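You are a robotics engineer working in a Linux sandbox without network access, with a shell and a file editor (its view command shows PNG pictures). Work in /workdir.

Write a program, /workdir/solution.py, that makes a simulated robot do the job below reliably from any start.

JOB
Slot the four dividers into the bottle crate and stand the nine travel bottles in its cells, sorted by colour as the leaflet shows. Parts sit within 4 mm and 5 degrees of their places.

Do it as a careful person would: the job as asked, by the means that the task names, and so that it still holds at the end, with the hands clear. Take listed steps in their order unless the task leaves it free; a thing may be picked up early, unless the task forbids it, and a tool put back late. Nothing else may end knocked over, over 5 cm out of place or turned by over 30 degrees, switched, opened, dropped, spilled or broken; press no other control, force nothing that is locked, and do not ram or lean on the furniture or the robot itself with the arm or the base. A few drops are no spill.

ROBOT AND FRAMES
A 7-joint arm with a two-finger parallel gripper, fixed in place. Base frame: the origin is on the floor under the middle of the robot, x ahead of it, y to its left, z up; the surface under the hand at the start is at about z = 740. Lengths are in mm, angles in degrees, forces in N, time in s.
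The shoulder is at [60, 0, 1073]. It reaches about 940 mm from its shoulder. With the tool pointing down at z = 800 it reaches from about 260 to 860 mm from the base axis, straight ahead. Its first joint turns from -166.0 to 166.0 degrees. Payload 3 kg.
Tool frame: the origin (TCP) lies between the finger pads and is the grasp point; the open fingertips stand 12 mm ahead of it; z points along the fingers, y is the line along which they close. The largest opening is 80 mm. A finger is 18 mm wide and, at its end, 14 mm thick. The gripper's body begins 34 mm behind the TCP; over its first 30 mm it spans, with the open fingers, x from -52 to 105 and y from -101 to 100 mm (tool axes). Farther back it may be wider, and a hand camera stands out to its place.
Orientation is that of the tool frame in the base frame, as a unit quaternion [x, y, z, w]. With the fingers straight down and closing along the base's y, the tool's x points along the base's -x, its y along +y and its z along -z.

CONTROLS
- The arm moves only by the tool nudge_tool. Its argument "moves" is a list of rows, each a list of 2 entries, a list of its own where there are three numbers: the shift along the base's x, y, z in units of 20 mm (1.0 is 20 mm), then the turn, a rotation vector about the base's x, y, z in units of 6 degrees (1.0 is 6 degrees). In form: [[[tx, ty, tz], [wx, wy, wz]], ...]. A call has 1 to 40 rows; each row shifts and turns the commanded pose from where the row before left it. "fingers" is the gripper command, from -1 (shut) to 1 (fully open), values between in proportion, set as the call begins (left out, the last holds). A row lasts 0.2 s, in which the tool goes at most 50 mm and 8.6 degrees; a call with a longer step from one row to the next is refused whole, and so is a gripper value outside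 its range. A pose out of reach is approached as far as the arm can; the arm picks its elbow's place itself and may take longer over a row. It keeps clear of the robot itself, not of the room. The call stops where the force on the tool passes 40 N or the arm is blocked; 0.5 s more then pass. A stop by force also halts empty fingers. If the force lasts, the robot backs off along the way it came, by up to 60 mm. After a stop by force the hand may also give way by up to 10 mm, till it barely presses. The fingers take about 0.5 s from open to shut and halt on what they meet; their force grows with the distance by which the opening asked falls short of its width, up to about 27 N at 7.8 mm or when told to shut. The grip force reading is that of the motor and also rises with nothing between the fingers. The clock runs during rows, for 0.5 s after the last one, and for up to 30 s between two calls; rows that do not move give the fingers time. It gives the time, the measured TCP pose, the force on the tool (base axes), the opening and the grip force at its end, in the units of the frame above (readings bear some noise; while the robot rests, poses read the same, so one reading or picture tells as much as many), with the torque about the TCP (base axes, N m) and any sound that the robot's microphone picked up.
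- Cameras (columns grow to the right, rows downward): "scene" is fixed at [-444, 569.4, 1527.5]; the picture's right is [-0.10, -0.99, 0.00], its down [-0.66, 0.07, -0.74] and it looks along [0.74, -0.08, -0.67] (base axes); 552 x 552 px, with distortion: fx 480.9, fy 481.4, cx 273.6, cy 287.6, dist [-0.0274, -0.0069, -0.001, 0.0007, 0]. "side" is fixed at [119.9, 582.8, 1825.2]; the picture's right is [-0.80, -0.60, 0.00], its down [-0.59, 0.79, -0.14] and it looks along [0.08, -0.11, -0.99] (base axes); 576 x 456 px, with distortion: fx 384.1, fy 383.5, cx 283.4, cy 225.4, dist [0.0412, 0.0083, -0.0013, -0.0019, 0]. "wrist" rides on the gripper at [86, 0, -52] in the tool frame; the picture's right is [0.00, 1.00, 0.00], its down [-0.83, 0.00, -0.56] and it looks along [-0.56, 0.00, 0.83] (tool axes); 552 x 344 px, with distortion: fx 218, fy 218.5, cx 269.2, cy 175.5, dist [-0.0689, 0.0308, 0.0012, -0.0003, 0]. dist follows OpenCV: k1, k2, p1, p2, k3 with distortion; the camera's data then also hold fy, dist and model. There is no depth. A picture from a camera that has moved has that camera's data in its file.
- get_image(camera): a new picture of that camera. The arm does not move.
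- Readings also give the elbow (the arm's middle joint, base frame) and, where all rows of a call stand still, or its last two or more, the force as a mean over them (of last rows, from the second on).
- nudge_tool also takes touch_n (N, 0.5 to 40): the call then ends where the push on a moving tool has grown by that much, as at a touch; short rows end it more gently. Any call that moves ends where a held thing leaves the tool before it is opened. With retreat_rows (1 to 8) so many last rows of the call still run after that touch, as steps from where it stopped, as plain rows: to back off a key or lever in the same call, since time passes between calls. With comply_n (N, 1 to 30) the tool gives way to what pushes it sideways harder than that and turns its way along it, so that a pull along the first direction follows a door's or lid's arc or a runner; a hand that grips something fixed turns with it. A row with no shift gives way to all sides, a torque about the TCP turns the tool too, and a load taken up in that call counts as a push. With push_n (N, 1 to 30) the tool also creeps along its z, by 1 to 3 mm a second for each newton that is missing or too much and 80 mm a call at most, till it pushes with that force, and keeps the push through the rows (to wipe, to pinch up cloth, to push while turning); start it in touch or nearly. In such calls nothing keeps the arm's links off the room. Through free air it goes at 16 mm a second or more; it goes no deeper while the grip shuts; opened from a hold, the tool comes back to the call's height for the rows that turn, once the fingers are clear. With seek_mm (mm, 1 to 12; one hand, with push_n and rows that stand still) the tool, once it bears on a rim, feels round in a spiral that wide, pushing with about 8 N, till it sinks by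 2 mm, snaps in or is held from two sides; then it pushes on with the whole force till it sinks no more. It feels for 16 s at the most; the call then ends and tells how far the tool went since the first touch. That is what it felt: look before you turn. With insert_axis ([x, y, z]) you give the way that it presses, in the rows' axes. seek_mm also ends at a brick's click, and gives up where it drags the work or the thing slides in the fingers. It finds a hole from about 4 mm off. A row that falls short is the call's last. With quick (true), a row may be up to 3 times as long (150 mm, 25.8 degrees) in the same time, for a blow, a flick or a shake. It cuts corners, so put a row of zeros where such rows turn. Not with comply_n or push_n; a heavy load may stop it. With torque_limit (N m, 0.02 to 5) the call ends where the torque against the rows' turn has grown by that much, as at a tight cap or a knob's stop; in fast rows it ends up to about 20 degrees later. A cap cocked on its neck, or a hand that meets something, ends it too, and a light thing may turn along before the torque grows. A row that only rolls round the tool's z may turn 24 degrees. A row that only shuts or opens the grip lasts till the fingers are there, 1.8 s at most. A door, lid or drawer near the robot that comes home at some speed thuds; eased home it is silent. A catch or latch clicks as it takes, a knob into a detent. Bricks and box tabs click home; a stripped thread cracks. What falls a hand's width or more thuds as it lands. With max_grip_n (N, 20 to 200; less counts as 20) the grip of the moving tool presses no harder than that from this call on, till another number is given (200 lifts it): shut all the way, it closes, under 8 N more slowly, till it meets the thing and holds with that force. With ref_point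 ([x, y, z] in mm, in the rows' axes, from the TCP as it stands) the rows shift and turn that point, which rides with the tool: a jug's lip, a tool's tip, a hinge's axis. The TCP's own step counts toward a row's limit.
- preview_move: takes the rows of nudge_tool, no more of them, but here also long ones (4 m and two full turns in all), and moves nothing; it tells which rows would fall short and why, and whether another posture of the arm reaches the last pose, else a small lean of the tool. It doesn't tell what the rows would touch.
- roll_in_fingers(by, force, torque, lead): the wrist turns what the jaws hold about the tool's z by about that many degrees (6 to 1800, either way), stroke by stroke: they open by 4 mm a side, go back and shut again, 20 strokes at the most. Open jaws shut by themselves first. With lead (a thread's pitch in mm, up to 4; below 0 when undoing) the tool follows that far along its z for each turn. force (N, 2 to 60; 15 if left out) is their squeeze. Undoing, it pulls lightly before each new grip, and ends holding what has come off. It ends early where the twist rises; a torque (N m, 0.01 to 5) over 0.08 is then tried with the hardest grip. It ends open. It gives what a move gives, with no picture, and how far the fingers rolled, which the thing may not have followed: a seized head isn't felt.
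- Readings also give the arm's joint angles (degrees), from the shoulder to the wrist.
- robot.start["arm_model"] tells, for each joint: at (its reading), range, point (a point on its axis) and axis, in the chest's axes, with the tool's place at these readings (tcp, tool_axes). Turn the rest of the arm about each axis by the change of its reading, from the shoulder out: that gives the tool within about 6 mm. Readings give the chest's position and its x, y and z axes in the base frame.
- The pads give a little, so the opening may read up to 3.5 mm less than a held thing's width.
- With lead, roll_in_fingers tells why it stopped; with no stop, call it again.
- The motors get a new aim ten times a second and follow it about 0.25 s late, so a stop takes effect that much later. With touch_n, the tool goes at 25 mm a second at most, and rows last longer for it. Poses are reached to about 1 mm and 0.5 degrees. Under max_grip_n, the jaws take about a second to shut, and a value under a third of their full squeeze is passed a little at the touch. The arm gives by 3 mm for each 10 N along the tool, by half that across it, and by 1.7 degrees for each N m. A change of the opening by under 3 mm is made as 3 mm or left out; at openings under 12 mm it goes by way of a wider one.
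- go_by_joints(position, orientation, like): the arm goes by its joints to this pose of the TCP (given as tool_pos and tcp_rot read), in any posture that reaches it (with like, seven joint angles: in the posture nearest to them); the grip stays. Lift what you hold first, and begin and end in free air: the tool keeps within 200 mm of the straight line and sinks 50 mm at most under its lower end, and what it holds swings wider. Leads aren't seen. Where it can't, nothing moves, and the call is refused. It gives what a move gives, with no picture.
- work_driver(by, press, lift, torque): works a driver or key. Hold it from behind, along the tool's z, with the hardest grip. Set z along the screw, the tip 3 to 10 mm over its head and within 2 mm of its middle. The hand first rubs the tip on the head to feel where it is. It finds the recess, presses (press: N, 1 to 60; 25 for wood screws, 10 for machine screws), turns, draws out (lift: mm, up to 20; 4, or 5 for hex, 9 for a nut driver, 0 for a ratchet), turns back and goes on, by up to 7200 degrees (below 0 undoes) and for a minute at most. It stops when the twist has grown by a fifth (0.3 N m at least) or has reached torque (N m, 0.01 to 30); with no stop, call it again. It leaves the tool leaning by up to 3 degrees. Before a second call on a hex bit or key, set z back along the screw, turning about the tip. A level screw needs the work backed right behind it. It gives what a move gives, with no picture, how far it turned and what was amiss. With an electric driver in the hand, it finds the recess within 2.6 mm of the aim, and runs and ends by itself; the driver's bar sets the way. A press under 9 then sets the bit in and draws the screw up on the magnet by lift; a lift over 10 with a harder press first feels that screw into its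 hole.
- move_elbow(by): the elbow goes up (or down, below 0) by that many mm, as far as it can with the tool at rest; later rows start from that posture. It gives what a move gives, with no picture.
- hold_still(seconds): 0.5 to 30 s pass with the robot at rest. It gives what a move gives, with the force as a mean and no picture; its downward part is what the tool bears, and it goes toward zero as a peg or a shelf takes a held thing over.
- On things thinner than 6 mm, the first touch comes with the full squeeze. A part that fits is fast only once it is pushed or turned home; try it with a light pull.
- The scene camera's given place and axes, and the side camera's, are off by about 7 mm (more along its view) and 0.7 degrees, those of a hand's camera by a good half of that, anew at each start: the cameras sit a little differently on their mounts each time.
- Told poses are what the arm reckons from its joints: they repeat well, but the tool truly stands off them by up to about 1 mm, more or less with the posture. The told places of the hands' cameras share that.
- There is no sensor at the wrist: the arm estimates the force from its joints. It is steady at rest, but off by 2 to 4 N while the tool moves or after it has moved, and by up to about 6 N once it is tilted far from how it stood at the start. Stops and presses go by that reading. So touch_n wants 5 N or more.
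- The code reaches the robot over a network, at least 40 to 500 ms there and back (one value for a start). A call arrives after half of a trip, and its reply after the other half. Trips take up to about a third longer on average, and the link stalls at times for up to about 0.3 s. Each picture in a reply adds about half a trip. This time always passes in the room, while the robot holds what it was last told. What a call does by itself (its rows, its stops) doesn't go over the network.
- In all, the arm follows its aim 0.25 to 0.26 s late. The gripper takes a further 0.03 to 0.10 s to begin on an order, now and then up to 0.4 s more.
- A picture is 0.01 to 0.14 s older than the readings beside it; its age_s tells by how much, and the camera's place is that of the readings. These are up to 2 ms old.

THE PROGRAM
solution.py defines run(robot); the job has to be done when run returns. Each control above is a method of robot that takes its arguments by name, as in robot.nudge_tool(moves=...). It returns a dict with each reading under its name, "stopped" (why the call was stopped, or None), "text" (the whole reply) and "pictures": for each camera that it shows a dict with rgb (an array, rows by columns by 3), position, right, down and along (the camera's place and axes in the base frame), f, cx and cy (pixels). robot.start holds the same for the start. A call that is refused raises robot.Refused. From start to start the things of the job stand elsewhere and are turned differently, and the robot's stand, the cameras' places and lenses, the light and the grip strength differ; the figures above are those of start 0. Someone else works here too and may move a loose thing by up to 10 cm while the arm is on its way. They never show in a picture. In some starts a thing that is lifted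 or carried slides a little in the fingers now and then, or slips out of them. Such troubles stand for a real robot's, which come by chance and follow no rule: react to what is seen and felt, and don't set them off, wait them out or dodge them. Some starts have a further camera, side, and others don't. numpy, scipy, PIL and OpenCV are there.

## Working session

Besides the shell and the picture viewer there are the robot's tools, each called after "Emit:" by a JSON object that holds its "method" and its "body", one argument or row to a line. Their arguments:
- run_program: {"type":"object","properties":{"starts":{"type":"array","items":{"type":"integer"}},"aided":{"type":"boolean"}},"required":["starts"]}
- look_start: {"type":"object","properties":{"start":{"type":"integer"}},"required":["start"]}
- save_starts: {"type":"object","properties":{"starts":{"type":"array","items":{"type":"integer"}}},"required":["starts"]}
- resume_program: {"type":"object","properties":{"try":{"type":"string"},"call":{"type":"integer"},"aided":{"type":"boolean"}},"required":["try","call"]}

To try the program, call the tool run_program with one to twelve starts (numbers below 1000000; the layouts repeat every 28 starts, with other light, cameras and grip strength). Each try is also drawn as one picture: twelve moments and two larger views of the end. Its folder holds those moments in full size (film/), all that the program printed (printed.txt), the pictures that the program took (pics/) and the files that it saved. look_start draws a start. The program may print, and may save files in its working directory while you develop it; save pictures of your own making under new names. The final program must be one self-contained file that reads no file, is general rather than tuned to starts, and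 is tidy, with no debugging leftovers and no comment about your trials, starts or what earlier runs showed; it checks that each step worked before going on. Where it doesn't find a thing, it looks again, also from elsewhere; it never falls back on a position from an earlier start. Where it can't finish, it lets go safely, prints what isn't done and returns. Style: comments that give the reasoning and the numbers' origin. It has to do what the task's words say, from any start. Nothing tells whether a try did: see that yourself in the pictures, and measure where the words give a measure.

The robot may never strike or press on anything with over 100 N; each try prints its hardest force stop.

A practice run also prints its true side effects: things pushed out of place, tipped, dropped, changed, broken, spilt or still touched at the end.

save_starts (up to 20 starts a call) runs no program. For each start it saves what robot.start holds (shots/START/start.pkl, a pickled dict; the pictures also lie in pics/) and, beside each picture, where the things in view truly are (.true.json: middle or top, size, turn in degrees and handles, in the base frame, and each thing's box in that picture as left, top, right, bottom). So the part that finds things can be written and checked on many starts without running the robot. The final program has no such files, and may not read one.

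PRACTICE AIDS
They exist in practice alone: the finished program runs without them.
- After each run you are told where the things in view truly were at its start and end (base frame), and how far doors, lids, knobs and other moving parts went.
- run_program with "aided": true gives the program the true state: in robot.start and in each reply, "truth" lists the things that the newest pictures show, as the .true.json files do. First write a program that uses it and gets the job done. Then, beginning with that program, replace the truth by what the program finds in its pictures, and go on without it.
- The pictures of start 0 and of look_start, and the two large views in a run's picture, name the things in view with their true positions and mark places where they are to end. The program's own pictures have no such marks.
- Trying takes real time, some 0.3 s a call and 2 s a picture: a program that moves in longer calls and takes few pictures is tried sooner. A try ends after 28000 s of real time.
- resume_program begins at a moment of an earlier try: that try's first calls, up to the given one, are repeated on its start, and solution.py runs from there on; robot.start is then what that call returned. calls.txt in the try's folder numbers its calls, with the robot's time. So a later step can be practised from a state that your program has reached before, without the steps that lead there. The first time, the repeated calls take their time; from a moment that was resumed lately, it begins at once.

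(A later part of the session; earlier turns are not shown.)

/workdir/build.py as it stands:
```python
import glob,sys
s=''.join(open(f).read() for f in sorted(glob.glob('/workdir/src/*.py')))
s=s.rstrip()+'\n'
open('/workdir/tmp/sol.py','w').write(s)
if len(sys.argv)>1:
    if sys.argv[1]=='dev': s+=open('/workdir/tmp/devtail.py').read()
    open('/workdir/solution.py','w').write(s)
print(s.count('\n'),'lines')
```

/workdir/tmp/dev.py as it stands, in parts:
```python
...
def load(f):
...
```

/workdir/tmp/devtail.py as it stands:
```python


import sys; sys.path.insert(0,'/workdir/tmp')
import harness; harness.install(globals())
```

Emit:
{"method": "run_program", "body": {
  "starts": [400,412,395,414,417,403]
}}

```text
start 400: the program ran to its end; ended at 1468 s after 798 calls; force stops 0; side effects: none; picture: runs/026_start400/film.png
truly, at the start (base frame, mm): long divider middle [553.0, 597.0, 783.0], turned -79.0 degrees; short divider middle [429.0, 574.0, 783.0], turned -79.0 degrees; long divider middle [500.0, 547.0, 783.0], turned -79.0 degrees; short divider middle [375.0, 523.0, 783.0], turned -79.0 degrees; pink travel bottle middle [404.0, -88.0, 814.0], turned 144.0 degrees; pink travel bottle middle [314.0, 10.0, 814.0], turned -26.0 degrees; pink travel bottle middle [658.0, -153.0, 755.0], turned 88.0 degrees; teal travel bottle middle [492.0, 10.0, 814.0], turned -120.0 degrees; teal travel bottle middle [467.0, -171.0, 814.0], turned 128.0 degrees; teal travel bottle middle [343.0, -68.0, 814.0], turned -94.0 degrees; orange travel bottle middle [340.0, -156.0, 814.0], turned -93.0 degrees; orange travel bottle middle [654.0, -75.0, 755.0], turned -85.0 degrees; orange travel bottle middle [425.0, 34.0, 814.0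], turned 171.0 degrees; parts board middle [435.0, -71.0, 744.0], turned -92.0 degrees; bottle crate middle [425.0, 220.0, 767.0], turned -90.0 degrees
truly, at the end (base frame, mm): long divider middle [445.0, 220.0, 784.0], turned -90.0 degrees; short divider middle [425.0, 190.0, 784.0], turned -180.0 degrees; long divider middle [405.0, 220.0, 784.0], turned -90.0 degrees; short divider middle [425.0, 250.0, 784.0], turned -180.0 degrees; pink travel bottle middle [386.0, 281.0, 815.0], turned -93.0 degrees; pink travel bottle middle [465.0, 281.0, 815.0], turned 92.0 degrees; pink travel bottle middle [427.0, 282.0, 815.0], turned -90.0 degrees; teal travel bottle middle [385.0, 221.0, 815.0], turned -92.0 degrees; teal travel bottle middle [464.0, 220.0, 815.0], turned 88.0 degrees; teal travel bottle middle [425.0, 221.0, 815.0], turned -89.0 degrees; orange travel bottle middle [464.0, 159.0, 815.0], turned -89.0 degrees; orange travel bottle middle [426.0, 158.0, 815.0], turned 89.0 degrees; orange travel bottle middle [383.0, 159.0, 815.0], turned -90.0 degrees; bottle crate middle [425.0, 220.0, 767.0], turned -90.0 degrees; leaflet middle [778.0, 243.0, 873.0], turned -98.0 degrees; parts board middle [435.0, -71.0, 744.0], turned -92.0 degrees
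Looking again: the part slipped out of the fingers.
Looking again: the part slipped out of the fingers.
Looking again: the part slipped out of the fingers.
Looking again: the part slipped out of the fingers.

start 412: the program ran to its end; ended at 939 s after 520 calls; force stops 0; side effects: none; picture: runs/026_start412/film.png
truly, at the start (base frame, mm): long divider middle [123.0, 795.0, 783.0], turned -60.0 degrees; short divider middle [13.0, 732.0, 783.0], turned -60.0 degrees; long divider middle [89.0, 729.0, 783.0], turned -60.0 degrees; short divider middle [-21.0, 667.0, 783.0], turned -60.0 degrees; pink travel bottle middle [497.0, 260.0, 814.0], turned 166.0 degrees; pink travel bottle middle [307.0, 305.0, 755.0], turned -97.0 degrees; pink travel bottle middle [631.0, 325.0, 814.0], turned 103.0 degrees; teal travel bottle middle [404.0, 395.0, 792.0], turned -123.0 degrees; teal travel bottle middle [628.0, 254.0, 814.0], turned 152.0 degrees; teal travel bottle middle [443.0, 202.0, 814.0], turned 16.0 degrees; orange travel bottle middle [532.0, 186.0, 814.0], turned 152.0 degrees; orange travel bottle middle [564.0, 358.0, 814.0], turned 70.0 degrees; orange travel bottle middle [432.0, 321.0, 814.0], turned -1.0 degrees; bottle crate middle [286.0, 457.0, 767.0], turned -45.0 degrees; parts board middle [537.0, 273.0, 744.0], turned -33.0 degrees
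truly, at the end (base frame, mm): long divider middle [300.0, 471.0, 784.0], turned -45.0 degrees; short divider middle [308.0, 435.0, 784.0], turned -135.0 degrees; long divider middle [272.0, 443.0, 784.0], turned -44.0 degrees; short divider middle [265.0, 478.0, 784.0], turned -135.0 degrees; pink travel bottle middle [271.0, 529.0, 815.0], turned 133.0 degrees; pink travel bottle middle [243.0, 499.0, 815.0], turned -45.0 degrees; pink travel bottle middle [215.0, 471.0, 815.0], turned 134.0 degrees; teal travel bottle middle [258.0, 428.0, 815.0], turned 135.0 degrees; teal travel bottle middle [286.0, 457.0, 815.0], turned -46.0 degrees; teal travel bottle middle [315.0, 485.0, 815.0], turned -42.0 degrees; orange travel bottle middle [358.0, 442.0, 815.0], turned -43.0 degrees; orange travel bottle middle [330.0, 413.0, 815.0], turned -44.0 degrees; orange travel bottle middle [301.0, 385.0, 815.0], turned -44.0 degrees; bottle crate middle [286.0, 457.0, 767.0], turned -45.0 degrees; leaflet middle [558.0, 690.0, 873.0], turned -50.0 degrees

start 395: the program ran to its end; ended at 806 s after 426 calls; force stops 0; side effects: none; picture: runs/026_start395/film.png
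truly, at the start (base frame, mm): long divider middle [193.0, 841.0, 783.0], turned -69.0 degrees; short divider middle [75.0, 796.0, 783.0], turned -69.0 degrees; long divider middle [150.0, 781.0, 783.0], turned -69.0 degrees; short divider middle [32.0, 736.0, 783.0], turned -69.0 degrees; pink travel bottle middle [506.0, 383.0, 814.0], turned -148.0 degrees; pink travel bottle middle [279.0, 411.0, 755.0], turned 69.0 degrees; pink travel bottle middle [616.0, 489.0, 806.0], turned -40.0 degrees; teal travel bottle middle [506.0, 468.0, 814.0], turned 89.0 degrees; teal travel bottle middle [609.0, 325.0, 814.0], turned -90.0 degrees; teal travel bottle middle [468.0, 314.0, 814.0], turned 114.0 degrees; orange travel bottle middle [510.0, 246.0, 814.0], turned 61.0 degrees; orange travel bottle middle [588.0, 412.0, 814.0], turned -56.0 degrees; orange travel bottle middle [376.0, 450.0, 797.0], turned -135.0 degrees; bottle crate middle [322.0, 562.0, 767.0], turned -45.0 degrees
truly, at the end (base frame, mm): long divider middle [307.0, 548.0, 784.0], turned -45.0 degrees; short divider middle [343.0, 541.0, 784.0], turned -135.0 degrees; long divider middle [336.0, 576.0, 784.0], turned -45.0 degrees; short divider middle [300.0, 584.0, 784.0], turned -135.0 degrees; pink travel bottle middle [279.0, 605.0, 815.0], turned 134.0 degrees; pink travel bottle middle [307.0, 633.0, 815.0], turned -46.0 degrees; pink travel bottle middle [251.0, 577.0, 815.0], turned 135.0 degrees; teal travel bottle middle [322.0, 563.0, 815.0], turned -47.0 degrees; teal travel bottle middle [350.0, 592.0, 815.0], turned 137.0 degrees; teal travel bottle middle [293.0, 534.0, 815.0], turned 134.0 degrees; orange travel bottle middle [336.0, 491.0, 815.0], turned -45.0 degrees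; orange travel bottle middle [365.0, 520.0, 815.0], turned 134.0 degrees; orange travel bottle middle [394.0, 547.0, 815.0], turned -44.0 degrees; bottle crate middle [322.0, 562.0, 767.0], turned -45.0 degrees; parts board middle [109.0, 787.0, 751.0], turned -69.0 degrees; parts board middle [521.0, 349.0, 744.0], turned -47.0 degrees

start 414: the program ran to its end; ended at 874 s after 434 calls; force stops 0; side effects: none; picture: runs/026_start414/film.png
truly, at the start (base frame, mm): long divider middle [684.0, 512.0, 783.0], turned -69.0 degrees; short divider middle [566.0, 466.0, 783.0], turned -69.0 degrees; long divider middle [641.0, 452.0, 783.0], turned -69.0 degrees; short divider middle [523.0, 406.0, 783.0], turned -69.0 degrees; pink travel bottle middle [559.0, -101.0, 814.0], turned 121.0 degrees; pink travel bottle middle [460.0, -26.0, 814.0], turned 92.0 degrees; pink travel bottle middle [732.0, -216.0, 806.0], turned 104.0 degrees; teal travel bottle middle [721.0, 78.0, 755.0], turned 2.0 degrees; teal travel bottle middle [621.0, -187.0, 814.0], turned 31.0 degrees; teal travel bottle middle [465.0, -124.0, 814.0], turned 151.0 degrees; orange travel bottle middle [456.0, -220.0, 814.0], turned 135.0 degrees; orange travel bottle middle [637.0, -114.0, 814.0], turned 137.0 degrees; orange travel bottle middle [524.0, -6.0, 814.0], turned -8.0 degrees; bottle crate middle [575.0, 170.0, 767.0], turned -90.0 degrees; parts board middle [570.0, -118.0, 744.0], turned -90.0 degrees
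truly, at the end (base frame, mm): long divider middle [595.0, 170.0, 784.0], turned -90.0 degrees; short divider middle [575.0, 140.0, 784.0], turned -180.0 degrees; long divider middle [555.0, 170.0, 784.0], turned -90.0 degrees; short divider middle [575.0, 201.0, 784.0], turned -180.0 degrees; pink travel bottle middle [534.0, 231.0, 815.0], turned 91.0 degrees; pink travel bottle middle [575.0, 231.0, 815.0], turned -90.0 degrees; pink travel bottle middle [615.0, 232.0, 815.0], turned 91.0 degrees; teal travel bottle middle [615.0, 171.0, 815.0], turned 92.0 degrees; teal travel bottle middle [534.0, 170.0, 815.0], turned 92.0 degrees; teal travel bottle middle [576.0, 169.0, 815.0], turned -90.0 degrees; orange travel bottle middle [616.0, 110.0, 815.0], turned -88.0 degrees; orange travel bottle middle [576.0, 109.0, 815.0], turned -91.0 degrees; orange travel bottle middle [535.0, 109.0, 815.0], turned -88.0 degrees; bottle crate middle [575.0, 170.0, 767.0], turned -90.0 degrees; leaflet middle [921.0, 233.0, 873.0], turned -90.0 degrees; parts board middle [601.0, 458.0, 751.0], turned -68.0 degrees

start 417: the program ran to its end; ended at 2316 s after 1133 calls; force stops 1, the hardest at 40 N; side effects: none; picture: runs/026_start417/film.png
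truly, at the start (base frame, mm): long divider middle [159.0, 849.0, 783.0], turned -22.0 degrees; short divider middle [111.0, 732.0, 783.0], turned -22.0 degrees; long divider middle [172.0, 776.0, 783.0], turned -22.0 degrees; short divider middle [125.0, 659.0, 783.0], turned -22.0 degrees; pink travel bottle middle [530.0, 294.0, 814.0], turned -40.0 degrees; pink travel bottle middle [383.0, 287.0, 814.0], turned -178.0 degrees; pink travel bottle middle [734.0, 395.0, 765.0], turned 46.0 degrees; teal travel bottle middle [595.0, 504.0, 758.0], turned -45.0 degrees; teal travel bottle middle [593.0, 206.0, 814.0], turned 4.0 degrees; teal travel bottle middle [464.0, 267.0, 814.0], turned -130.0 degrees; orange travel bottle middle [515.0, 164.0, 814.0], turned 43.0 degrees; orange travel bottle middle [626.0, 368.0, 814.0], turned 67.0 degrees; orange travel bottle middle [504.0, 369.0, 814.0], turned -64.0 degrees; bottle crate middle [322.0, 491.0, 767.0], turned -45.0 degrees; parts board middle [530.0, 293.0, 744.0], turned -46.0 degrees
truly, at the end (base frame, mm): long divider middle [313.0, 471.0, 784.0], turned -43.0 degrees; short divider middle [304.0, 507.0, 784.0], turned 47.0 degrees; long divider middle [340.0, 500.0, 784.0], turned 137.0 degrees; short divider middle [348.0, 464.0, 784.0], turned -134.0 degrees; pink travel bottle middle [254.0, 498.0, 815.0], turned -42.0 degrees; pink travel bottle middle [310.0, 557.0, 815.0], turned -42.0 degrees; pink travel bottle middle [283.0, 527.0, 815.0], turned 136.0 degrees; teal travel bottle middle [325.0, 485.0, 815.0], turned 138.0 degrees; teal travel bottle middle [354.0, 514.0, 815.0], turned -45.0 degrees; teal travel bottle middle [299.0, 456.0, 815.0], turned 139.0 degrees; orange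 travel bottle middle [371.0, 442.0, 815.0], turned -43.0 degrees; orange travel bottle middle [341.0, 414.0, 815.0], turned -43.0 degrees; orange travel bottle middle [398.0, 472.0, 815.0], turned 136.0 degrees; bottle crate middle [326.0, 485.0, 767.0], turned -43.0 degrees; leaflet middle [636.0, 691.0, 873.0], turned -44.0 degrees; parts board middle [530.0, 293.0, 744.0], turned -46.0 degrees
Looking again: the short divider did not go down into its place.
Looking again: a part had to be set down.
Looking again: the short divider has not stayed where it was put.
Looking again: the arm fell short.
Looking again: a part had to be set down.
Looking again: no way was found to fetch a short part.
Looking again: no way was found to fetch a short part.
Looking again: the fingers missed the short divider.
Looking again: the fingers missed the short divider.

start 403: the program ran to its end; ended at 1105 s after 592 calls; force stops 0; side effects: none; picture: runs/026_start403/film.png
truly, at the start (base frame, mm): long divider middle [818.0, -79.0, 783.0], turned -148.0 degrees; short divider middle [751.0, 28.0, 783.0], turned -148.0 degrees; long divider middle [751.0, -48.0, 783.0], turned -148.0 degrees; short divider middle [684.0, 60.0, 783.0], turned -148.0 degrees; pink travel bottle middle [296.0, -487.0, 814.0], turned -155.0 degrees; pink travel bottle middle [305.0, -344.0, 814.0], turned 150.0 degrees; pink travel bottle middle [301.0, -595.0, 814.0], turned 51.0 degrees; teal travel bottle middle [397.0, -471.0, 814.0], turned -139.0 degrees; teal travel bottle middle [208.0, -532.0, 814.0], turned -143.0 degrees; teal travel bottle middle [235.0, -449.0, 814.0], turned -97.0 degrees; orange travel bottle middle [171.0, -416.0, 814.0], turned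 -34.0 degrees; orange travel bottle middle [335.0, -534.0, 814.0], turned -144.0 degrees; orange travel bottle middle [331.0, -407.0, 814.0], turned -144.0 degrees; bottle crate middle [491.0, -251.0, 767.0], turned -135.0 degrees; parts board middle [750.0, -9.0, 751.0], turned -148.0 degrees
truly, at the end (base frame, mm): long divider middle [477.0, -237.0, 784.0], turned 45.0 degrees; short divider middle [470.0, -272.0, 784.0], turned 135.0 degrees; long divider middle [505.0, -265.0, 784.0], turned 45.0 degrees; short divider middle [513.0, -230.0, 784.0], turned 135.0 degrees; pink travel bottle middle [534.0, -208.0, 815.0], turned 45.0 degrees; pink travel bottle middle [507.0, -179.0, 815.0], turned -135.0 degrees; pink travel bottle middle [564.0, -236.0, 815.0], turned 46.0 degrees; teal travel bottle middle [520.0, -280.0, 815.0], turned 45.0 degrees; teal travel bottle middle [464.0, -223.0, 815.0], turned 46.0 degrees; teal travel bottle middle [493.0, -251.0, 815.0], turned 46.0 degrees; orange travel bottle middle [420.0, -266.0, 815.0], turned 45.0 degrees; orange travel bottle middle [449.0, -295.0, 815.0], turned 45.0 degrees; orange travel bottle middle [477.0, -322.0, 815.0], turned 44.0 degrees; bottle crate middle [491.0, -251.0, 767.0], turned -135.0 degrees; leaflet middle [702.0, -482.0, 873.0], turned -145.0 degrees
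Looking again: the part slipped out of the fingers.
Looking again: the arm fell short.
Looking again: a part had to be set down.
```

```bash
cd /workdir; ls runs/026_start417 runs/026_start417/film; ls runs/026_start417/pics | head -5;  ls runs/026_start417/pics | wc -l; cat runs/026_start417/printed.txt; head -3 runs/026_start417/calls.txt; cat runs/026_start417/pics/$(ls runs/026_start417/pics | grep json | sed -n 30p)
```

```text
runs/026_start417:
calls.txt
film
film.png
pics
printed.txt
solution.py

runs/026_start417/film:
00_0s.png
01_52s.png
02_127s.png
03_215s.png
04_352s.png
05_543s.png
06_831s.png
07_1041s.png
08_1282s.png
09_1586s.png
10_1950s.png
11_2316s.png
000_scene.json
000_scene.png
000_side.json
000_side.png
000_wrist.json
746
Looking again: the short divider did not go down into its place.
Looking again: a part had to be set down.
Looking again: the short divider has not stayed where it was put.
Looking again: the arm fell short.
Looking again: a part had to be set down.
Looking again: no way was found to fetch a short part.
Looking again: no way was found to fetch a short part.
Looking again: the fingers missed the short divider.
Looking again: the fingers missed the short divider.
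1 1.0 s nudge_tool
2 2.5 s nudge_tool
3 4.8 s go_by_joints
{"position": [222.5, 465.0, 971.7], "right": [-0.714, 0.7001, -0.0008], "down": [0.578, 0.5901, 0.5636], "along": [0.3951, 0.402, -0.826], "f": 218.0, "cx": 269.2, "cy": 175.5, "fy": 218.5, "dist": [-0.0689, 0.0308, 0.0012, -0.0003, 0], "model": "radial", "age_s": 0.117}
```

```bash
cd /workdir && python3 build.py dev && python3 - <<'E'
import json,glob,numpy as np
for r in ('026_start417','026_start403'):
    fs=sorted(glob.glob('/workdir/runs/%s/pics/*_wrist.json'%r))
    print(r,len(fs))
    print(' '.join('%s:%d,%d,%d'%(f.split('/')[-1][:-11],*json.load(open(f))['position']) for f in fs[20:130]))
E
```

```text
2384 lines
026_start417 371
078:647,479,918 084:631,484,886 087:610,407,1132 091:489,607,1084 095:469,530,841 1000:222,463,1112 1004:222,464,988 1009:222,465,971 1011:164,520,1111 1015:689,232,1111 1018:763,199,962 1026:290,572,1111 1030:294,574,988 1032:292,572,989 1034:295,571,990 1039:296,569,977 103:484,527,833 1041:352,626,1115 1044:345,630,1111 1047:291,571,972 1054:292,572,1111 1058:292,573,987 1063:293,572,971 1065:350,629,1111 1068:346,252,1111 1071:407,200,970 1079:235,514,1110 1083:236,514,988 1088:233,512,972 1090:286,572,1111 1093:419,624,1111 1096:414,549,973 109:470,530,845 1103:311,398,1111 1107:312,398,997 1112:314,397,981 1114:235,409,1111 1117:470,254,1111 111:491,606,1086 1120:542,290,971 1128:334,529,1112 1132:335,533,987 1137:334,531,971 1139:389,588,1111 1142:518,318,1111 1145:592,286,970 1152:281,472,1112 1156:279,473,987 115:489,442,1158 1161:279,473,973 1163:334,530,1111 1166:388,506,1112 1169:457,542,972 1177:286,422,1111 1181:286,422,997 1186:286,423,982 1188:269,501,1111 1191:327,484,1103 1195:201,513,1072 1199:340,434,1092 119:511,517,900 127:580,472,1035 133:613,446,876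 135:563,384,1035 139:235,663,1111 142:265,737,907 151:264,576,1111 155:263,577,899 157:263,577,897 163:264,576,908 165:321,633,1111 169:255,696,1110 172:290,699,1078 176:317,775,881 183:419,363,1078 188:420,362,879 190:430,356,867 192:428,355,868 194:428,356,867 196:428,356,830 199:433,357,868 201:431,355,868 204:432,355,866 206:431,356,830 209:434,353,867 211:434,353,867 213:434,353,866 215:434,353,867 221:455,333,874 223:400,275,1064 226:158,623,1111 230:195,709,908 237:288,400,1111 242:290,401,924 244:289,400,924 246:289,400,898 249:289,400,924 251:289,400,898 254:289,401,923 256:288,401,923 258:289,401,924 260:288,401,923 263:288,401,898 266:289,400,922 268:288,399,924 270:289,399,923 272:289,400,898 275:288,399,922 277:289,400,898 280:288,400,924
026_start403 179
063:423,-183,1003 068:689,-64,1111 073:734,-131,907 084:336,49,1142 087:334,-57,1142 089:292,-157,1142 091:216,-232,1142 093:118,-273,1142 096:155,-448,1150 098:315,-380,1150 100:440,-256,1150 103:509,-95,1150 105:513,78,1150 107:662,103,1142 110:656,-129,1143 112:564,-343,1142 114:399,-507,1142 116:187,-596,1142 121:526,-118,1111 125:549,-193,868 135:336,49,1142 137:334,-58,1142 139:292,-156,1142 142:216,-231,1143 144:118,-272,1142 146:154,-449,1150 148:315,-380,1150 150:440,-257,1150 152:509,-96,1150 155:513,78,1150 157:661,104,1142 159:656,-128,1142 161:566,-341,1142 163:400,-505,1142 165:186,-595,1143 170:623,-32,1111 174:665,-99,907 182:577,-191,1111 186:577,-192,900 188:577,-192,899 194:577,-192,909 196:634,-248,1111 200:737,-160,1111 203:660,-183,868 213:337,48,1142 215:334,-58,1142 217:292,-157,1142 219:215,-231,1142 222:118,-272,1142 224:154,-448,1150 226:316,-380,1150 228:441,-256,1150 230:510,-97,1150 232:513,78,1150 235:629,99,1142 240:625,-119,1142 244:538,-323,1142 248:382,-478,1141 252:178,-565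,1143 263:118,-272,1142 265:217,-231,1142 267:292,-156,1142 269:335,-57,1142 271:336,48,1143 273:513,78,1150 275:510,-96,1150 277:440,-256,1151 279:317,-379,1150 281:155,-447,1150 284:185,-596,1141 286:400,-505,1142 288:565,-341,1142 290:657,-126,1143 292:662,104,1142 298:-5,-670,1107 301:75,-669,867 311:342,-377,1112 316:342,-376,1005 318:412,-336,1111 322:550,-504,1102 325:568,-490,883 333:559,-153,1125 337:558,-155,912 339:557,-154,911 341:557,-154,913 346:550,-162,921 348:607,-218,1125 352:635,53,1111 355:675,-14,907 362:409,-208,1111 367:409,-211,924 369:409,-210,924 374:409,-211,908 376:465,-154,1111 379:569,85,1112 382:609,18,907 390:453,-165,1111 394:450,-165,924 396:451,-166,924 402:452,-168,908 404:508,-111,1110 408:184,-612,1111 411:246,-659,970 418:502,-295,1110 423:502,-295,988 428:502,-296,971 430:444,-241,1110 433:272,-228,1111 436:231,-297,970 444:445,-237,1111
```

Emit:
{"method": "run_program", "body": {
  "starts": [417,403],
  "aided": true
}}

```text
start 417: the program ran to its end; ended at 1141 s after 530 calls; force stops 0; side effects: none; picture: runs/027_start417/film.png
truly, at the start (base frame, mm): long divider middle [159.0, 849.0, 783.0], turned -22.0 degrees; short divider middle [111.0, 732.0, 783.0], turned -22.0 degrees; long divider middle [172.0, 776.0, 783.0], turned -22.0 degrees; short divider middle [125.0, 659.0, 783.0], turned -22.0 degrees; pink travel bottle middle [530.0, 294.0, 814.0], turned -40.0 degrees; pink travel bottle middle [383.0, 287.0, 814.0], turned -178.0 degrees; pink travel bottle middle [734.0, 395.0, 765.0], turned 46.0 degrees; teal travel bottle middle [595.0, 504.0, 758.0], turned -45.0 degrees; teal travel bottle middle [593.0, 206.0, 814.0], turned 4.0 degrees; teal travel bottle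 middle [464.0, 267.0, 814.0], turned -130.0 degrees; orange travel bottle middle [515.0, 164.0, 814.0], turned 43.0 degrees; orange travel bottle middle [626.0, 368.0, 814.0], turned 67.0 degrees; orange travel bottle middle [504.0, 369.0, 814.0], turned -64.0 degrees; bottle crate middle [322.0, 491.0, 767.0], turned -45.0 degrees; parts board middle [530.0, 293.0, 744.0], turned -46.0 degrees
truly, at the end (base frame, mm): long divider middle [308.0, 477.0, 784.0], turned -45.0 degrees; short divider middle [343.0, 470.0, 784.0], turned -135.0 degrees; long divider middle [336.0, 506.0, 784.0], turned 135.0 degrees; short divider middle [300.0, 514.0, 784.0], turned -135.0 degrees; pink travel bottle middle [250.0, 506.0, 815.0], turned -44.0 degrees; pink travel bottle middle [307.0, 564.0, 815.0], turned -44.0 degrees; pink travel bottle middle [279.0, 535.0, 815.0], turned 135.0 degrees; teal travel bottle middle [322.0, 491.0, 815.0], turned 136.0 degrees; teal travel bottle middle [293.0, 465.0, 815.0], turned -46.0 degrees; teal travel bottle middle [349.0, 520.0, 815.0], turned 133.0 degrees; orange travel bottle middle [393.0, 477.0, 815.0], turned -45.0 degrees; orange travel bottle middle [366.0, 449.0, 815.0], turned -44.0 degrees; orange travel bottle middle [337.0, 420.0, 815.0], turned 134.0 degrees; bottle crate middle [322.0, 491.0, 767.0], turned -45.0 degrees; leaflet middle [636.0, 691.0, 873.0], turned -44.0 degrees; parts board middle [144.0, 757.0, 751.0], turned -22.0 degrees

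start 403: the program ran to its end; ended at 1092 s after 556 calls; force stops 0; side effects: crate short0 on the floor; picture: runs/027_start403/film.png
truly, at the start (base frame, mm): long divider middle [818.0, -79.0, 783.0], turned -148.0 degrees; short divider middle [751.0, 28.0, 783.0], turned -148.0 degrees; long divider middle [751.0, -48.0, 783.0], turned -148.0 degrees; short divider middle [684.0, 60.0, 783.0], turned -148.0 degrees; pink travel bottle middle [296.0, -487.0, 814.0], turned -155.0 degrees; pink travel bottle middle [305.0, -344.0, 814.0], turned 150.0 degrees; pink travel bottle middle [301.0, -595.0, 814.0], turned 51.0 degrees; teal travel bottle middle [397.0, -471.0, 814.0], turned -139.0 degrees; teal travel bottle middle [208.0, -532.0, 814.0], turned -143.0 degrees; teal travel bottle middle [235.0, -449.0, 814.0], turned -97.0 degrees; orange travel bottle middle [171.0, -416.0, 814.0], turned -34.0 degrees; orange travel bottle middle [335.0, -534.0, 814.0], turned -144.0 degrees; orange travel bottle middle [331.0, -407.0, 814.0], turned -144.0 degrees; bottle crate middle [491.0, -251.0, 767.0], turned -135.0 degrees; parts board middle [750.0, -9.0, 751.0], turned -148.0 degrees
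truly, at the end (base frame, mm): long divider middle [506.0, -266.0, 784.0], turned 45.0 degrees; short divider middle [427.0, 123.0, 1.0], turned 7.0 degrees; long divider middle [478.0, -237.0, 784.0], turned 45.0 degrees; short divider middle [470.0, -272.0, 784.0], turned 135.0 degrees; pink travel bottle middle [296.0, -487.0, 814.0], turned -155.0 degrees; pink travel bottle middle [420.0, -659.0, 806.0], turned 74.0 degrees; pink travel bottle middle [301.0, -595.0, 814.0], turned 51.0 degrees; teal travel bottle middle [397.0, -471.0, 814.0], turned -139.0 degrees; teal travel bottle middle [208.0, -532.0, 814.0], turned -143.0 degrees; teal travel bottle middle [235.0, -449.0, 814.0], turned -97.0 degrees; orange travel bottle middle [171.0, -416.0, 814.0], turned -34.0 degrees; orange travel bottle middle [335.0, -534.0, 814.0], turned -144.0 degrees; orange travel bottle middle [331.0, -407.0, 814.0], turned -144.0 degrees; parts board middle [748.0, -6.0, 751.0], turned -148.0 degrees
```

```bash
cd /workdir && cp tmp/final_026.py solution.py; python3 tmp/sm.py 027; grep -v "fit v" runs/027_start403/trace.txt | cut -c1-330 | head -70
```

```text
027_start403 <v20> l1 l-1 s1 !!go 
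     c121[SLIP.] <v53 short89> s1 s_E(t88) ! 
     c195[the arm fell short.] !!go 
     c199[SLIP.] <v110{'short': 1}> NOMOVE <v125 short64> p* NOMOVE <v175{'short': 1}> NOMOVE <v220{'short': 1}> NOMOVE <v235 short72> 
     c556[Not in place: short divider, pink bottle, pink bottle, pink bottle, te] END 982s 
027_start417 <v17 p91t88> t_(t87) t_(t90) t*(t90) l1 l-1 NOMOVE <v54 p91> l-1 l-1 s1 s-1 p1 p-1 p_(t91) p*(t90) p0 t1 t-1 t0x o1 o-1 o0x END 571s | off 1.8 yaw 1.4
   0    0 c0 survey from v0
  40   66 c52 surveyed to v20 {} [-78. -56. -34. -12.  10.] table 739.2 boards 2 True []
  40   66 c52 MOVE ('long', 1) long [817. -80. 817.] tilt 0 grip [-15.   0. -22.] w 3 open 21 lean 0/0 -> ('long', 1) [ 505. -264.  819.] tilt 0 d0
  49   98 c62    grip 2.4 [ 0.6 -1.5 -0.4]
  57  108 c66    held v22 0.96/1 d [ 2.1 -0.4 -0.1 -0.   0.1  0.3] long@[ 506.7 -263.  1046.4] tilt0.2 err[-1.2 -0.2 -0.6] yaw-0.3 ttilt0
  66  120 c70    held v23 1.00/1 d [ 0.3 -0.1 -0.2 -0.   0.1  0. ] long@[ 506.  -263.9  833.9] tilt0.5 err[-1.5 -1.5 -0.1] yaw-0.4 ttilt0
  67  121 c72    held v24 0.99/1 d [-0.4  0.   0.1 -0.   0.  -0. ] long@[ 505.  -263.8  834.5] tilt0.4 err[-0.9 -0.8 -0.5] yaw-0.3 ttilt0
  69  123 c74    held v25 0.97/1 d [ 0.1  0.2 -0.1 -0.   0.   0. ] long@[ 506.1 -263.4  833.8] tilt0.5 err[-1.2 -1.1 -1.1] yaw-0.4 ttilt0
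  70  124 c76    held v26 0.98/1 d [ 0.1 -0.1 -0.1 -0.   0.  -0.1] long@[ 505.6 -263.7  834.2] tilt0.1 err[-0.7 -1.2 -0.8] yaw-0.3 ttilt0
  76  135 c83 MOVE ('long', -1) long [751. -48. 817.] tilt 0 grip [-15.   0. -22.] w 3 open 21 lean 0/0 -> ('long', -1) [ 477. -236.  819.] tilt 0 d0
  83  157 c92    grip 2.4 [ 1.6 -0.8 -0.6]
  90  166 c96    held v31 0.96/1 d [ 2.2 -0.  -0.1 -0.   0.1  0.3] long@[ 478.2 -234.1 1046.2] tilt0.2 err[-0.8 -0.5 -0.8] yaw-0.4 ttilt0
  98  177 c100    held v32 0.98/1 d [-0.5 -0.5  0.  -0.  -0.   0. ] long@[ 476.  -235.7  834.9] tilt0.5 err[-0.9 -0.9 -0.1] yaw-0.3 ttilt1
  99  178 c102    held v33 0.97/1 d [-0.2  0.1 -0.  -0.  -0.   0.1] long@[ 477.3 -235.4  834.2] tilt0.3 err[-1.3 -0.9 -0.8] yaw-0.4 ttilt0
 105  189 c109 MOVE ('short', 1) short [750.  29. 817.] tilt 0 grip [  0.   0. -22.] w 3 open 21 lean 0/0 -> ('short', 1) [ 470. -271.  819.] tilt 0 d0
 113  211 c118    grip 2.4 [ 1.6 -1.7 -2. ]
 118  217 c121    ! go_by_joints the held thing left the tool [] [565.5, -206.0, 1069.7] [-3.0, -7.5, 3.5] [0.75, -0.15, 0.0] 0.0
 118  217 c121 PRINT Looking again: the part slipped out of the fingers.
 118  217 c121 survey from v38
 149  251 c152 surveyed to v53 {} [-78. -56. -34. -12.  10.] table 739.2 boards 2 True [('short', 89)]
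 149  251 c152 MOVE ('short', 1) short [684.  62. 817.] tilt 0 grip [  0.   0. -22.] w 3 open 21 lean 0/0 -> ('short', 1) [ 470. -273.  819.] tilt 0 d0
 160  289 c162    grip 2.4 [ 1.3 -0.5 -0.6]
 166  296 c166    held v55 0.89/1 d [-1.   1.4 -0.1 -0.   0.   0.4] short@[ 470.6 -272.5 1046.3] tilt0.1 err[ 1.4  0.8 -0.7] yaw-0.4 ttilt0
 174  306 c170    held v56 0.94/1 d [ 2.6 -0.8  0.  -0.1 -0.   0. ] short@[ 466.8 -270.2  858.7] tilt0.2 err[-1.4  1.1 -0.3] yaw-0.3 ttilt0
 176  308 c172    held v57 0.98/1 d [-0.5 -0.4  0.  -0.  -0.  -0.1] short@[ 470.1 -272.1  859.9] tilt0.7 err[-0.6  0.7 -0.1] yaw-0.3 ttilt1
 177  310 c174    held v58 0.98/1 d [ 1.   0.8  0.1  0.  -0.   0. ] short@[ 469.8 -270.6  858.9] tilt0.4 err[-1.2  0.8 -0.1] yaw0.1 ttilt1
 179  312 c176    held v59 0.99/1 d [-0.7 -0.4 -0.2 -0.1 -0.   0.1] short@[ 469.8 -271.7  859.5] tilt0.2 err[-1.1  0.8 -0.5] yaw-0.2 ttilt0
 193  323 c183 MOVE ('short', -1) short [ 614. -333.  743.] tilt 88 grip [  0.  14. -35.] w 70 open 79 lean 1/0 -> None [ 426. -454.  883.] tilt 89 d1
 202  352 c192    ! nudge_tool stopped in row 1: TOUCH [] [646.9, -317.7, 753.0] [-0.5, 1.3, 1.3] [-0.04, 0.12, -0.19] 78.8
 203  355 c194    grip 68.8 [-1.7  2.4  6.8]
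 204  357 c195    SHORT (np.float64(5.0527220386639025), np.float64(0.537178308919674)) [-26.5, 45.4, -2.0, 97.4, 0.8, 38.0, 37.1] t: 357.7 | tool_pos: [646.2, -317.5, 773.0] | tcp_rot: [0.542, 0.841, -0.008, -0.005] | wrist_force: [2.2, 0.8, -2.6] | ft_torque: [-0.01, 0.2, -0.13] | finger_gap: 68.8 | grasp_force: 42.3 | joint a
 204  357 c195 PRINT Looking again: the arm fell short.
 204  357 c195 survey from v64
 208  364 c199    ! go_by_joints the held thing left the tool [] [409.2, -19.0, 1070.2] [0.4, 1.6, -1.5] [-0.11, 0.37, -0.02] 0.0
 208  364 c199 PRINT Looking again: the part slipped out of the fingers.
 208  364 c199 survey from v65
 431  522 c290 surveyed to v110 {'short': 1} [-78. -56. -34. -12.  10.] table 739.2 boards 2 True []
 431  522 c290 NOMOVE ('short', -1)
 431  522 c290 PRINT Looking again: no way was found to fetch a short part.
 431  522 c290 survey from v110
 479  585 c321 surveyed to v125 {} [-78. -56. -34. -12.  10.] table 739.2 boards 2 True [('short', 64)]
 497  585 c321 MOVE ('short', -1) pink [ 304. -343.  814.] tilt 0 grip [ 0.  0. 44.] w 30 open 48 lean 0/0 -> None [ 420. -660.  807.] tilt 0 d1
 510  636 c331    grip 28.0 [ 2.  -1.  -0.9]
 511  638 c332    shortcut None
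 559  661 c343 NOMOVE ('short', -1)
 559  661 c343 PRINT Looking again: no way was found to fetch a short part.
 559  661 c343 survey from v130
 742  846 c434 surveyed to v175 {'short': 1} [-78. -56. -34. -12.  10.] table 739.2 boards 2 True []
 742  846 c434 NOMOVE ('short', -1)
 742  846 c434 PRINT Looking again: no way was found to fetch a short part.
 742  846 c434 survey from v175
 937 1028 c525 surveyed to v220 {'short': 1} [-78. -56. -34. -12.  10.] table 739.2 boards 2 True []
 937 1028 c525 NOMOVE ('short', -1)
 937 1028 c525 PRINT Looking again: no way was found to fetch a short part.
 937 1028 c525 survey from v220
 982 1092 c556 surveyed to v235 {} [-78. -56. -34. -12.  10.] table 739.2 boards 2 True [('short', 72)]
 982 1092 c556 PRINT Not in place: short divider, pink bottle, pink bottle, pink bottle, teal bottle, teal bottle, teal bottle, orange bottle, orange bottle, orange bottle.
 982 1092 c556 END
```

```bash
cd /workdir && cat > tmp/pv.py <<'E'
"""pv.py RUN call call ... : montage of wrist pictures"""
import sys,cv2,numpy as np
ims=[]
for c in sys.argv[2:]:
    im=cv2.imread('/workdir/runs/%s/pics/%03d_wrist.png'%(sys.argv[1],int(c))); cv2.putText(im,c,(5,20),0,.7,(0,255,255),2); ims.append(im)
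ims+=[ims[0]*0]*(len(ims)%2)
cv2.imwrite('/workdir/tmp/a.png',np.vstack([np.hstack(ims[i:i+2]) for i in range(0,len(ims),2)]))
E
python3 tmp/pv.py 026_start417 215 223 244 246; python3 - <<'E'
import json,glob,numpy as np
fs=sorted(glob.glob('/workdir/runs/026_start417/pics/*_wrist.json'),key=lambda f:int(f.split('/')[-1][:-11]))
print(' '.join('%s:%d,%d,%d'%(f.split('/')[-1][:-11],*json.load(open(f))['position']) for f in fs if 280<int(f.split('/')[-1][:-11])<900 and json.load(open(f))['position'][2]<1130))
E
```

```text
282:289,399,923 285:289,399,923 287:290,400,898 290:290,401,922 292:290,401,898 295:290,403,923 297:290,401,923 299:289,401,898 302:290,401,923 304:292,401,923 306:291,401,923 309:291,401,898 312:288,402,923 314:289,401,922 316:290,401,923 318:288,402,923 320:289,401,898 323:289,400,922 325:290,401,897 328:291,400,923 330:291,400,923 332:291,400,923 335:291,400,898 338:289,401,922 340:288,403,922 342:288,402,923 344:288,402,922 346:289,402,898 349:288,400,924 351:288,398,922 353:288,399,897 356:291,402,923 358:291,403,923 360:290,402,898 416:342,582,1112 460:273,520,952 468:239,538,1111 472:239,538,899 474:240,538,900 479:239,537,910 481:294,596,1112 484:181,565,1111 488:211,638,907 495:289,399,1112 499:287,399,925 501:289,400,924 503:288,400,925 508:288,400,908 510:230,455,1111 514:453,720,1110 517:381,755,868 526:543,615,1028 531:544,614,999 533:613,574,1111 564:456,732,1111 567:385,768,868 634:586,2,1112 637:666,15,868 672:397,163,1112 676:451,104,971 683:376,545,1112 688:376,544,964 690:307,584,1111 693:493,269,1111 696:507,190,970 706:764,200,949 711:763,200,965 713:662,222,1111 767:689,0,1110 770:673,79,866 807:690,12,1110 810:689,93,866 847:725,31,1109 850:734,111,866 862:884,278,1029 867:884,278,999 869:857,188,1111 872:666,175,1102 875:667,153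,874 882:213,408,1111 886:215,409,924 888:213,409,924 893:213,410,909 896:154,465,1111 899:293,362,1111
```

View /workdir/tmp/a.png

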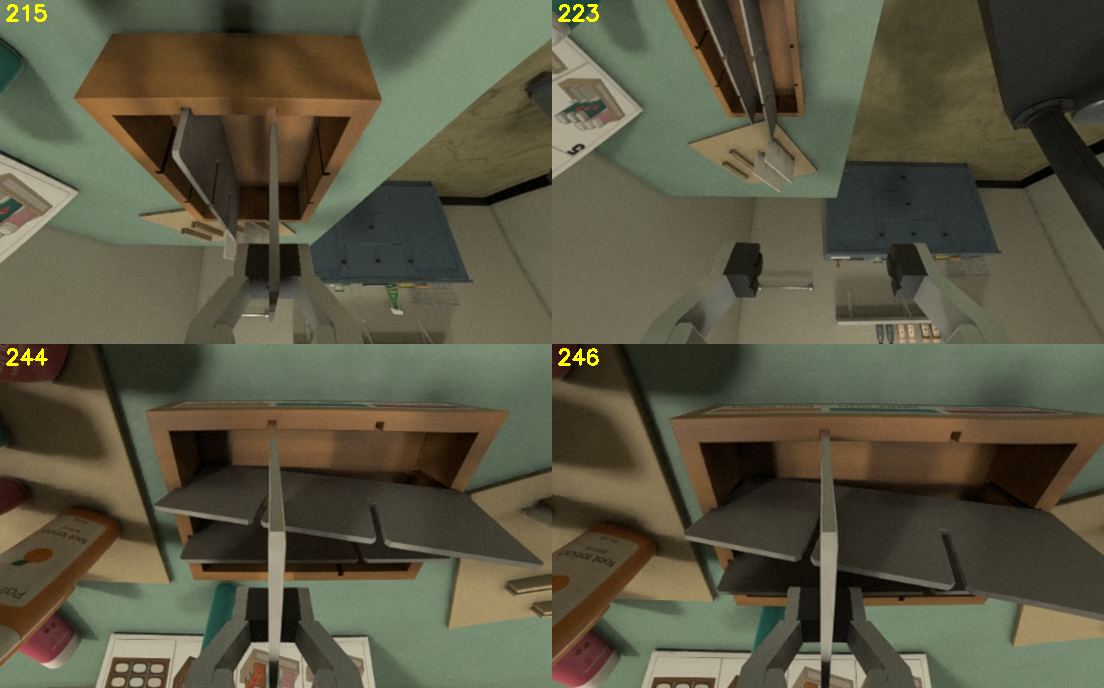

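```bash
cd /workdir && awk '{split($3,a,"c"); if (a[2]>=100 && a[2]<=260) print}' runs/027_start417/trace.txt | grep -v "crate@" | cut -c1-220 | head -50; grep -h "MOVE ('long'" runs/02[2357]*/trace.txt | grep -v "grip \[-15.   0. -22.\] w 3 open 21 lean 0/0\|grip \[ 15.   0. -22.\] w 3 open 21 lean 0/0" | grep "long \[" | cut -c1-170
```

```text
  99  206 c100    shortcut None
 111  229 c110    fit v31 0.94 d [ 0.3  1.  -0.8 -0.4  0.1 -1. ] teal@[500.6 539.2 805.8] tilt0.4 err[ 0.2  1.  -0.2] yaw-1.2 ttilt0
 116  229 c110 MOVE ('long', 1) long [173. 777. 818.] tilt 0 grip [-15.   0. -22.] w 3 open 21 lean 0/0 -> ('long', 1) [336. 505. 820.] tilt 0 d0
 119  239 c113    fit v32 0.96 d [-0.1  1.1  0.  -1.1 -0.   0.1] long@[172.5 776.8 783.1] tilt1.1 err[-0.1 -0.9  0.1] yaw-0.3 ttilt0
 119  239 c113    fit v32 0.94 d [ 0.   0.   0.  -0.3 -0.   0. ] long@[172.5 776.9 783.2] tilt1.4 err[-0.1 -1.   0.1] yaw-0.3 ttilt0
 122  250 c116    fit v33 0.94 d [-0.3  0.2  0.2 -0.1  0.  -0. ] long@[172.5 775.9 783.3] tilt0.1 err[-0.5 -0.1  0.3] yaw-0.3 ttilt0
 122  250 c116    fit v33 0.99 d [-0.   0.   0.   0.3  0.   0.1] long@[172.4 775.7 783.3] tilt0.2 err[-0.5  0.1  0.3] yaw-0.3 ttilt0
 125  257 c119    grip 2.6 [0.  0.3 0.6]
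 133  266 c123    held v34 0.97/1 d [-0.7 -0.6  0.  -0.   0.1  0.1] long@[ 335.8  504.4 1047. ] tilt0.3 err[ 0.3 -0.6 -0. ] yaw0.2 ttilt0
 142  278 c127    held v35 0.98/1 d [ 0.1 -0.1 -0.2 -0.   0.1  0. ] long@[335.6 505.  836.1] tilt0.2 err[ 0.4 -1.   0.1] yaw-0.3 ttilt0
 144  280 c129    held v36 0.99/1 d [-0.1 -0.1 -0.1  0.1  0.  -0. ] long@[336.1 504.5 834.6] tilt0.5 err[ 0.4 -0.3  0.6] yaw0.3 ttilt1
 146  282 c131    held v37 0.98/1 d [-0.2 -0.1  0.1 -0.  -0.   0.1] long@[335.4 505.6 835.7] tilt0.2 err[ 0.6 -0.   0.7] yaw-0.3 ttilt0
 147  284 c133    held v38 0.95/1 d [ 0.3  0.  -0.1 -0.   0.   0. ] long@[336.8 505.5 834.4] tilt0.1 err[ 0.2 -0.5  0.4] yaw0.1 ttilt0
 154  296 c140    fit v40 0.93 d [ 0.9  0.4  0.  -0.1  0.   0.2] long@[336.8 504.5 784.1] tilt0.1 err[ 1.7 -0.5  0.1] yaw0.1 ttilt0
 158  296 c140 MOVE ('long', -1) long [159. 847. 818.] tilt 0 grip [-40.   0. -22.] w 3 open 21 lean 15/10 -> ('long', -1) [308. 477. 820.] tilt 0 d0
 161  308 c143    fit v41 0.76 d [ 3.5 -5.6  0.   1.2 -0.   1.2] long@[157.6 852.5 783.1] tilt1.2 err[ 2.6 -2.8  0.2] yaw0.9 ttilt0
 161  308 c143    fit v41 0.77 d [ 0.  -0.1 -0.   0.1 -0.   0. ] long@[157.6 852.6 783.1] tilt1.3 err[ 2.6 -2.8  0.2] yaw0.9 ttilt0
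 172  308 c143 NOMOVE ('long', -1)
 172  308 c143 PRINT Looking again: no way was found to fetch a long part.
 172  308 c143 survey from v42
 192  351 c168 surveyed to v54 {} [10. 32. 54. 76.] table 740.1 boards 2 True [('pink', 91)]
 196  351 c168 MOVE ('long', -1) long [159. 846. 818.] tilt 0 grip [-60.   0. -22.] w 3 open 21 lean 11/0 -> ('long', -1) [308. 477. 820.] tilt 0 d0
 200  367 c172    fit v54 0.65 d [ 2.9 -7.7  0.   3.8  0.   0.2] long@[157.9 852.  783.2] tilt3.8 err[ 2.1 -2.4  0.4] yaw-0.2 ttilt0
 200  367 c172    fit v54 0.64 d [-0.2 -0.4  0.   0.5 -0.  -0.1] long@[158.1 852.1 783.2] tilt4.3 err[ 2.  -2.5  0.4] yaw-0.3 ttilt0
 207  367 c172 MOVE ('long', -1) long [159. 854. 818.] tilt 0 grip [-60.   0. -10.] w 3 open 21 lean 23/20 -> ('long', -1) [308. 477. 820.] tilt 0 d0
 209  377 c175    fit v55 0.81 d [ 3.2 -0.4  0.   2.2  0.   0.8] long@[155.5 854.5 783.1] tilt2.2 err[ 5.3 -3.8  0.3] yaw0.6 ttilt0
 209  377 c175    fit v55 0.79 d [-0.1 -0.1  0.   0.2 -0.  -0.1] long@[155.6 854.4 783.1] tilt2.4 err[ 5.2 -3.8  0.3] yaw0.6 ttilt0
 213  388 c178    fit v56 0.88 d [-5.4  6.   0.2  0.  -0.  -0.9] long@[158.8 848.2 783.3] tilt0.0 err[-0.1  0.8  0.3] yaw-0.3 ttilt0
 213  388 c178    fit v56 0.98 d [ 0.   0.1  0.   0.  -0.   0. ] long@[158.7 848.2 783.3] tilt0.0 err[-0.1  0.9  0.3] yaw-0.3 ttilt0
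 215  394 c181    grip 2.8 [0.7 2.4 1.8]
 221  402 c185    held v57 0.92/1 d [-1.   0.6 -0.4 -0.   0.  -0.1] long@[ 306.7  475.9 1034.1] tilt0.3 err[ 0.1  0.2 -0.9] yaw0.0 ttilt0
 229  413 c189    held v58 0.94/1 d [ 0.2  0.3 -0.5 -0.   0.   0.2] long@[307.5 476.3 835.5] tilt0.3 err[-0.2  0.8 -1.5] yaw-0.4 ttilt0
 231  415 c191    held v59 0.94/1 d [ 0.3  0.4 -0.5 -0.  -0.   0. ] long@[307.8 476.6 835.3] tilt0.3 err[-0.1  0.4 -0.7] yaw-0.3 ttilt0
 233  417 c193    held v60 0.94/1 d [ 0.2 -0.5 -0.2 -0.  -0.   0.1] long@[308.2 475.7 836. ] tilt0.3 err[-0.3  0.1 -0. ] yaw0.1 ttilt0
 239  429 c200    fit v62 0.99 d [ 0.2 -0.4 -0.  -0.  -0.   0.2] long@[307.6 477.  784.1] tilt0.0 err[0.3 0.3 0.1] yaw0.1 ttilt0
 239  429 c200 MOVE ('short', 1) short [110. 731. 818.] tilt 0 grip [  0.   0. -22.] w 3 open 21 lean 0/0 -> ('short', 1) [343. 469. 820.] tilt 0 d0
 241  435 c203    fit v63 0.92 d [ -1.7 -12.3   0.   -0.9  -0.    0.5] short@[116.7 742.2 783.1] tilt0.9 err[-0.5 -0.5  0.1] yaw0.0 ttilt0
 241  435 c203    fit v63 0.93 d [-0.1  0.1  0.  -0.2 -0.   0. ] short@[116.8 742.2 783.1] tilt1.1 err[-0.6 -0.5  0.1] yaw0.0 ttilt0
 245  446 c206    fit v64 0.94 d [ 0.3  0.3  0.2 -0.1 -0.   0. ] short@[116.1 741.6 783.3] tilt0.1 err[-0.3  0.3  0.3] yaw0.0 ttilt0
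 245  446 c206    fit v64 1.00 d [ 0.  0.  0.  0. -0.  0.] short@[116.1 741.6 783.3] tilt0.1 err[-0.3  0.3  0.3] yaw0.1 ttilt0
 247  453 c209    grip 2.6 [ 1.5 -0.1  0.1]
 254  460 c213    held v65 0.87/1 d [ 0.9  0.1 -0.1 -0.   0.  -0. ] short@[ 342.4  467.5 1047.4] tilt0.1 err[-0.8  0.1  0.4] yaw0.2 ttilt0
 262  471 c217    held v66 0.91/1 d [-0.2 -0.6 -0.2  0.  -0.   0.1] short@[343.6 469.4 860.3] tilt0.2 err[-0.  -0.8  0.3] yaw-0.5 ttilt0
 264  473 c219    held v67 0.97/1 d [ 0.1  0.2 -0.  -0.  -0.   0.1] short@[343.7 469.4 859.8] tilt0.1 err[-0.6 -0.2  0.8] yaw0.0 ttilt0
 271  486 c226    fit v69 0.99 d [-0.3 -0.3 -0.  -0.   0.  -0.1] short@[343.1 468.9 784.1] tilt0.0 err[-0.7 -0.9  0.1] yaw-0.2 ttilt0
 271  486 c226 MOVE ('short', -1) short [123. 658. 818.] tilt 0 grip [  0.   0. -22.] w 3 open 21 lean 0/0 -> ('short', -1) [300. 512. 820.] tilt 0 d0
 273  492 c229    fit v70 0.84 d [-3.7 -7.8  0.  -5.  -0.   0.3] short@[131.  667.  783.2] tilt5.0 err[-0.9 -0.4  0.2] yaw-0.1 ttilt4
 273  492 c229    fit v70 0.87 d [ 0.3  0.2  0.  -0.4 -0.   0.1] short@[130.8 667.1 783.2] tilt5.4 err[-0.7 -0.4  0.2] yaw-0.0 ttilt4
 277  503 c232    fit v71 0.88 d [ 0.1  0.5  0.1 -4.3 -0.   0.2] short@[130.6 666.2 783.3] tilt4.3 err[-0.8  0.5  0.3] yaw0.1 ttilt4
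 277  503 c232    fit v71 0.96 d [-0.1  0.1 -0.  -0.1 -0.  -0. ] short@[130.6 666.2 783.3] tilt4.4 err[-0.9  0.5  0.3] yaw0.1 ttilt4
 148  209 c103 MOVE ('long', -1) long [ 91. 825. 818.] tilt 0 grip [-15.   0. -22.] w 3 open 21 lean 9/9 -> ('long', -1) [237. 477. 820.] tilt 0 d0
 151  214 c106 MOVE ('long', -1) long [ 88. 829. 818.] tilt 0 grip [-40.   0. -22.] w 3 open 21 lean 3/0 -> ('long', -1) [237. 477. 820.] tilt 0 d0
 209  290 c153 MOVE ('long', -1) long [251. 462. 844.] tilt 17 grip [ 15.  -0. -22.] w 3 open 21 lean 17/0 -> ('long', -1) [237. 476. 820.] tilt 0 d0
 122  158 c114 MOVE ('long', -1) long [753. -48. 817.] tilt 0 grip [-40.   0. -22.] w 3 open 21 lean 0/0 -> ('long', -1) [ 478. -237.  819.] tilt 0 d0
  56   57 c50 MOVE ('long', 1) long [212. 795. 817.] tilt 0 grip [-40.   0. -22.] w 3 open 21 lean 0/0 -> ('long', 1) [372. 470. 818.] tilt 0 d0
 222  405 c163 MOVE ('long', -1) long [184. 820. 818.] tilt 0 grip [-60.   0. -22.] w 3 open 21 lean 3/0 -> ('long', -1) [342. 441. 819.] tilt 0 d0
 122  151 c72 MOVE ('long', 1) long [685. 510. 818.] tilt 0 grip [-40.   0. -22.] w 3 open 21 lean 0/0 -> ('long', 1) [595. 171. 820.] tilt 0 d0
 110  142 c82 MOVE ('long', -1) long [183. 814. 818.] tilt 0 grip [-40.   0. -22.] w 3 open 21 lean 6/0 -> ('long', -1) [343. 442. 819.] tilt 0 d0
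 114  150 c85 MOVE ('long', -1) long [182. 822. 818.] tilt 0 grip [-15.   0. -22.] w 3 open 21 lean 8/0 -> ('long', -1) [343. 442. 819.] tilt 0 d0
  99  131 c76 MOVE ('long', -1) long [648. 613. 817.] tilt 0 grip [-40.   0. -22.] w 3 open 21 lean 10/9 -> ('long', -1) [505. 220. 818.] tilt 0 d0
 194  355 c209 MOVE ('long', -1) long [191. 840. 818.] tilt 0 grip [-60.   0. -22.] w 3 open 21 lean 0/0 -> ('long', -1) [306. 549. 820.] tilt 0 d0
 171  261 c157 MOVE ('long', -1) long [ 90. 730. 818.] tilt 0 grip [-40.   0. -22.] w 3 open 21 lean 0/0 -> ('long', -1) [273. 442. 820.] tilt 0 d0
 131  246 c124 MOVE ('long', -1) long [181. 819. 818.] tilt 0 grip [-60.   0. -22.] w 3 open 21 lean 3/0 -> ('long', -1) [342. 441. 819.] tilt 0 d0
 158  296 c140 MOVE ('long', -1) long [159. 847. 818.] tilt 0 grip [-40.   0. -22.] w 3 open 21 lean 15/10 -> ('long', -1) [308. 477. 820.] tilt 0 d0
 196  351 c168 MOVE ('long', -1) long [159. 846. 818.] tilt 0 grip [-60.   0. -22.] w 3 open 21 lean 11/0 -> ('long', -1) [308. 477. 820.] tilt 0 d0
 207  367 c172 MOVE ('long', -1) long [159. 854. 818.] tilt 0 grip [-60.   0. -10.] w 3 open 21 lean 23/20 -> ('long', -1) [308. 477. 820.] tilt 0 d0
```

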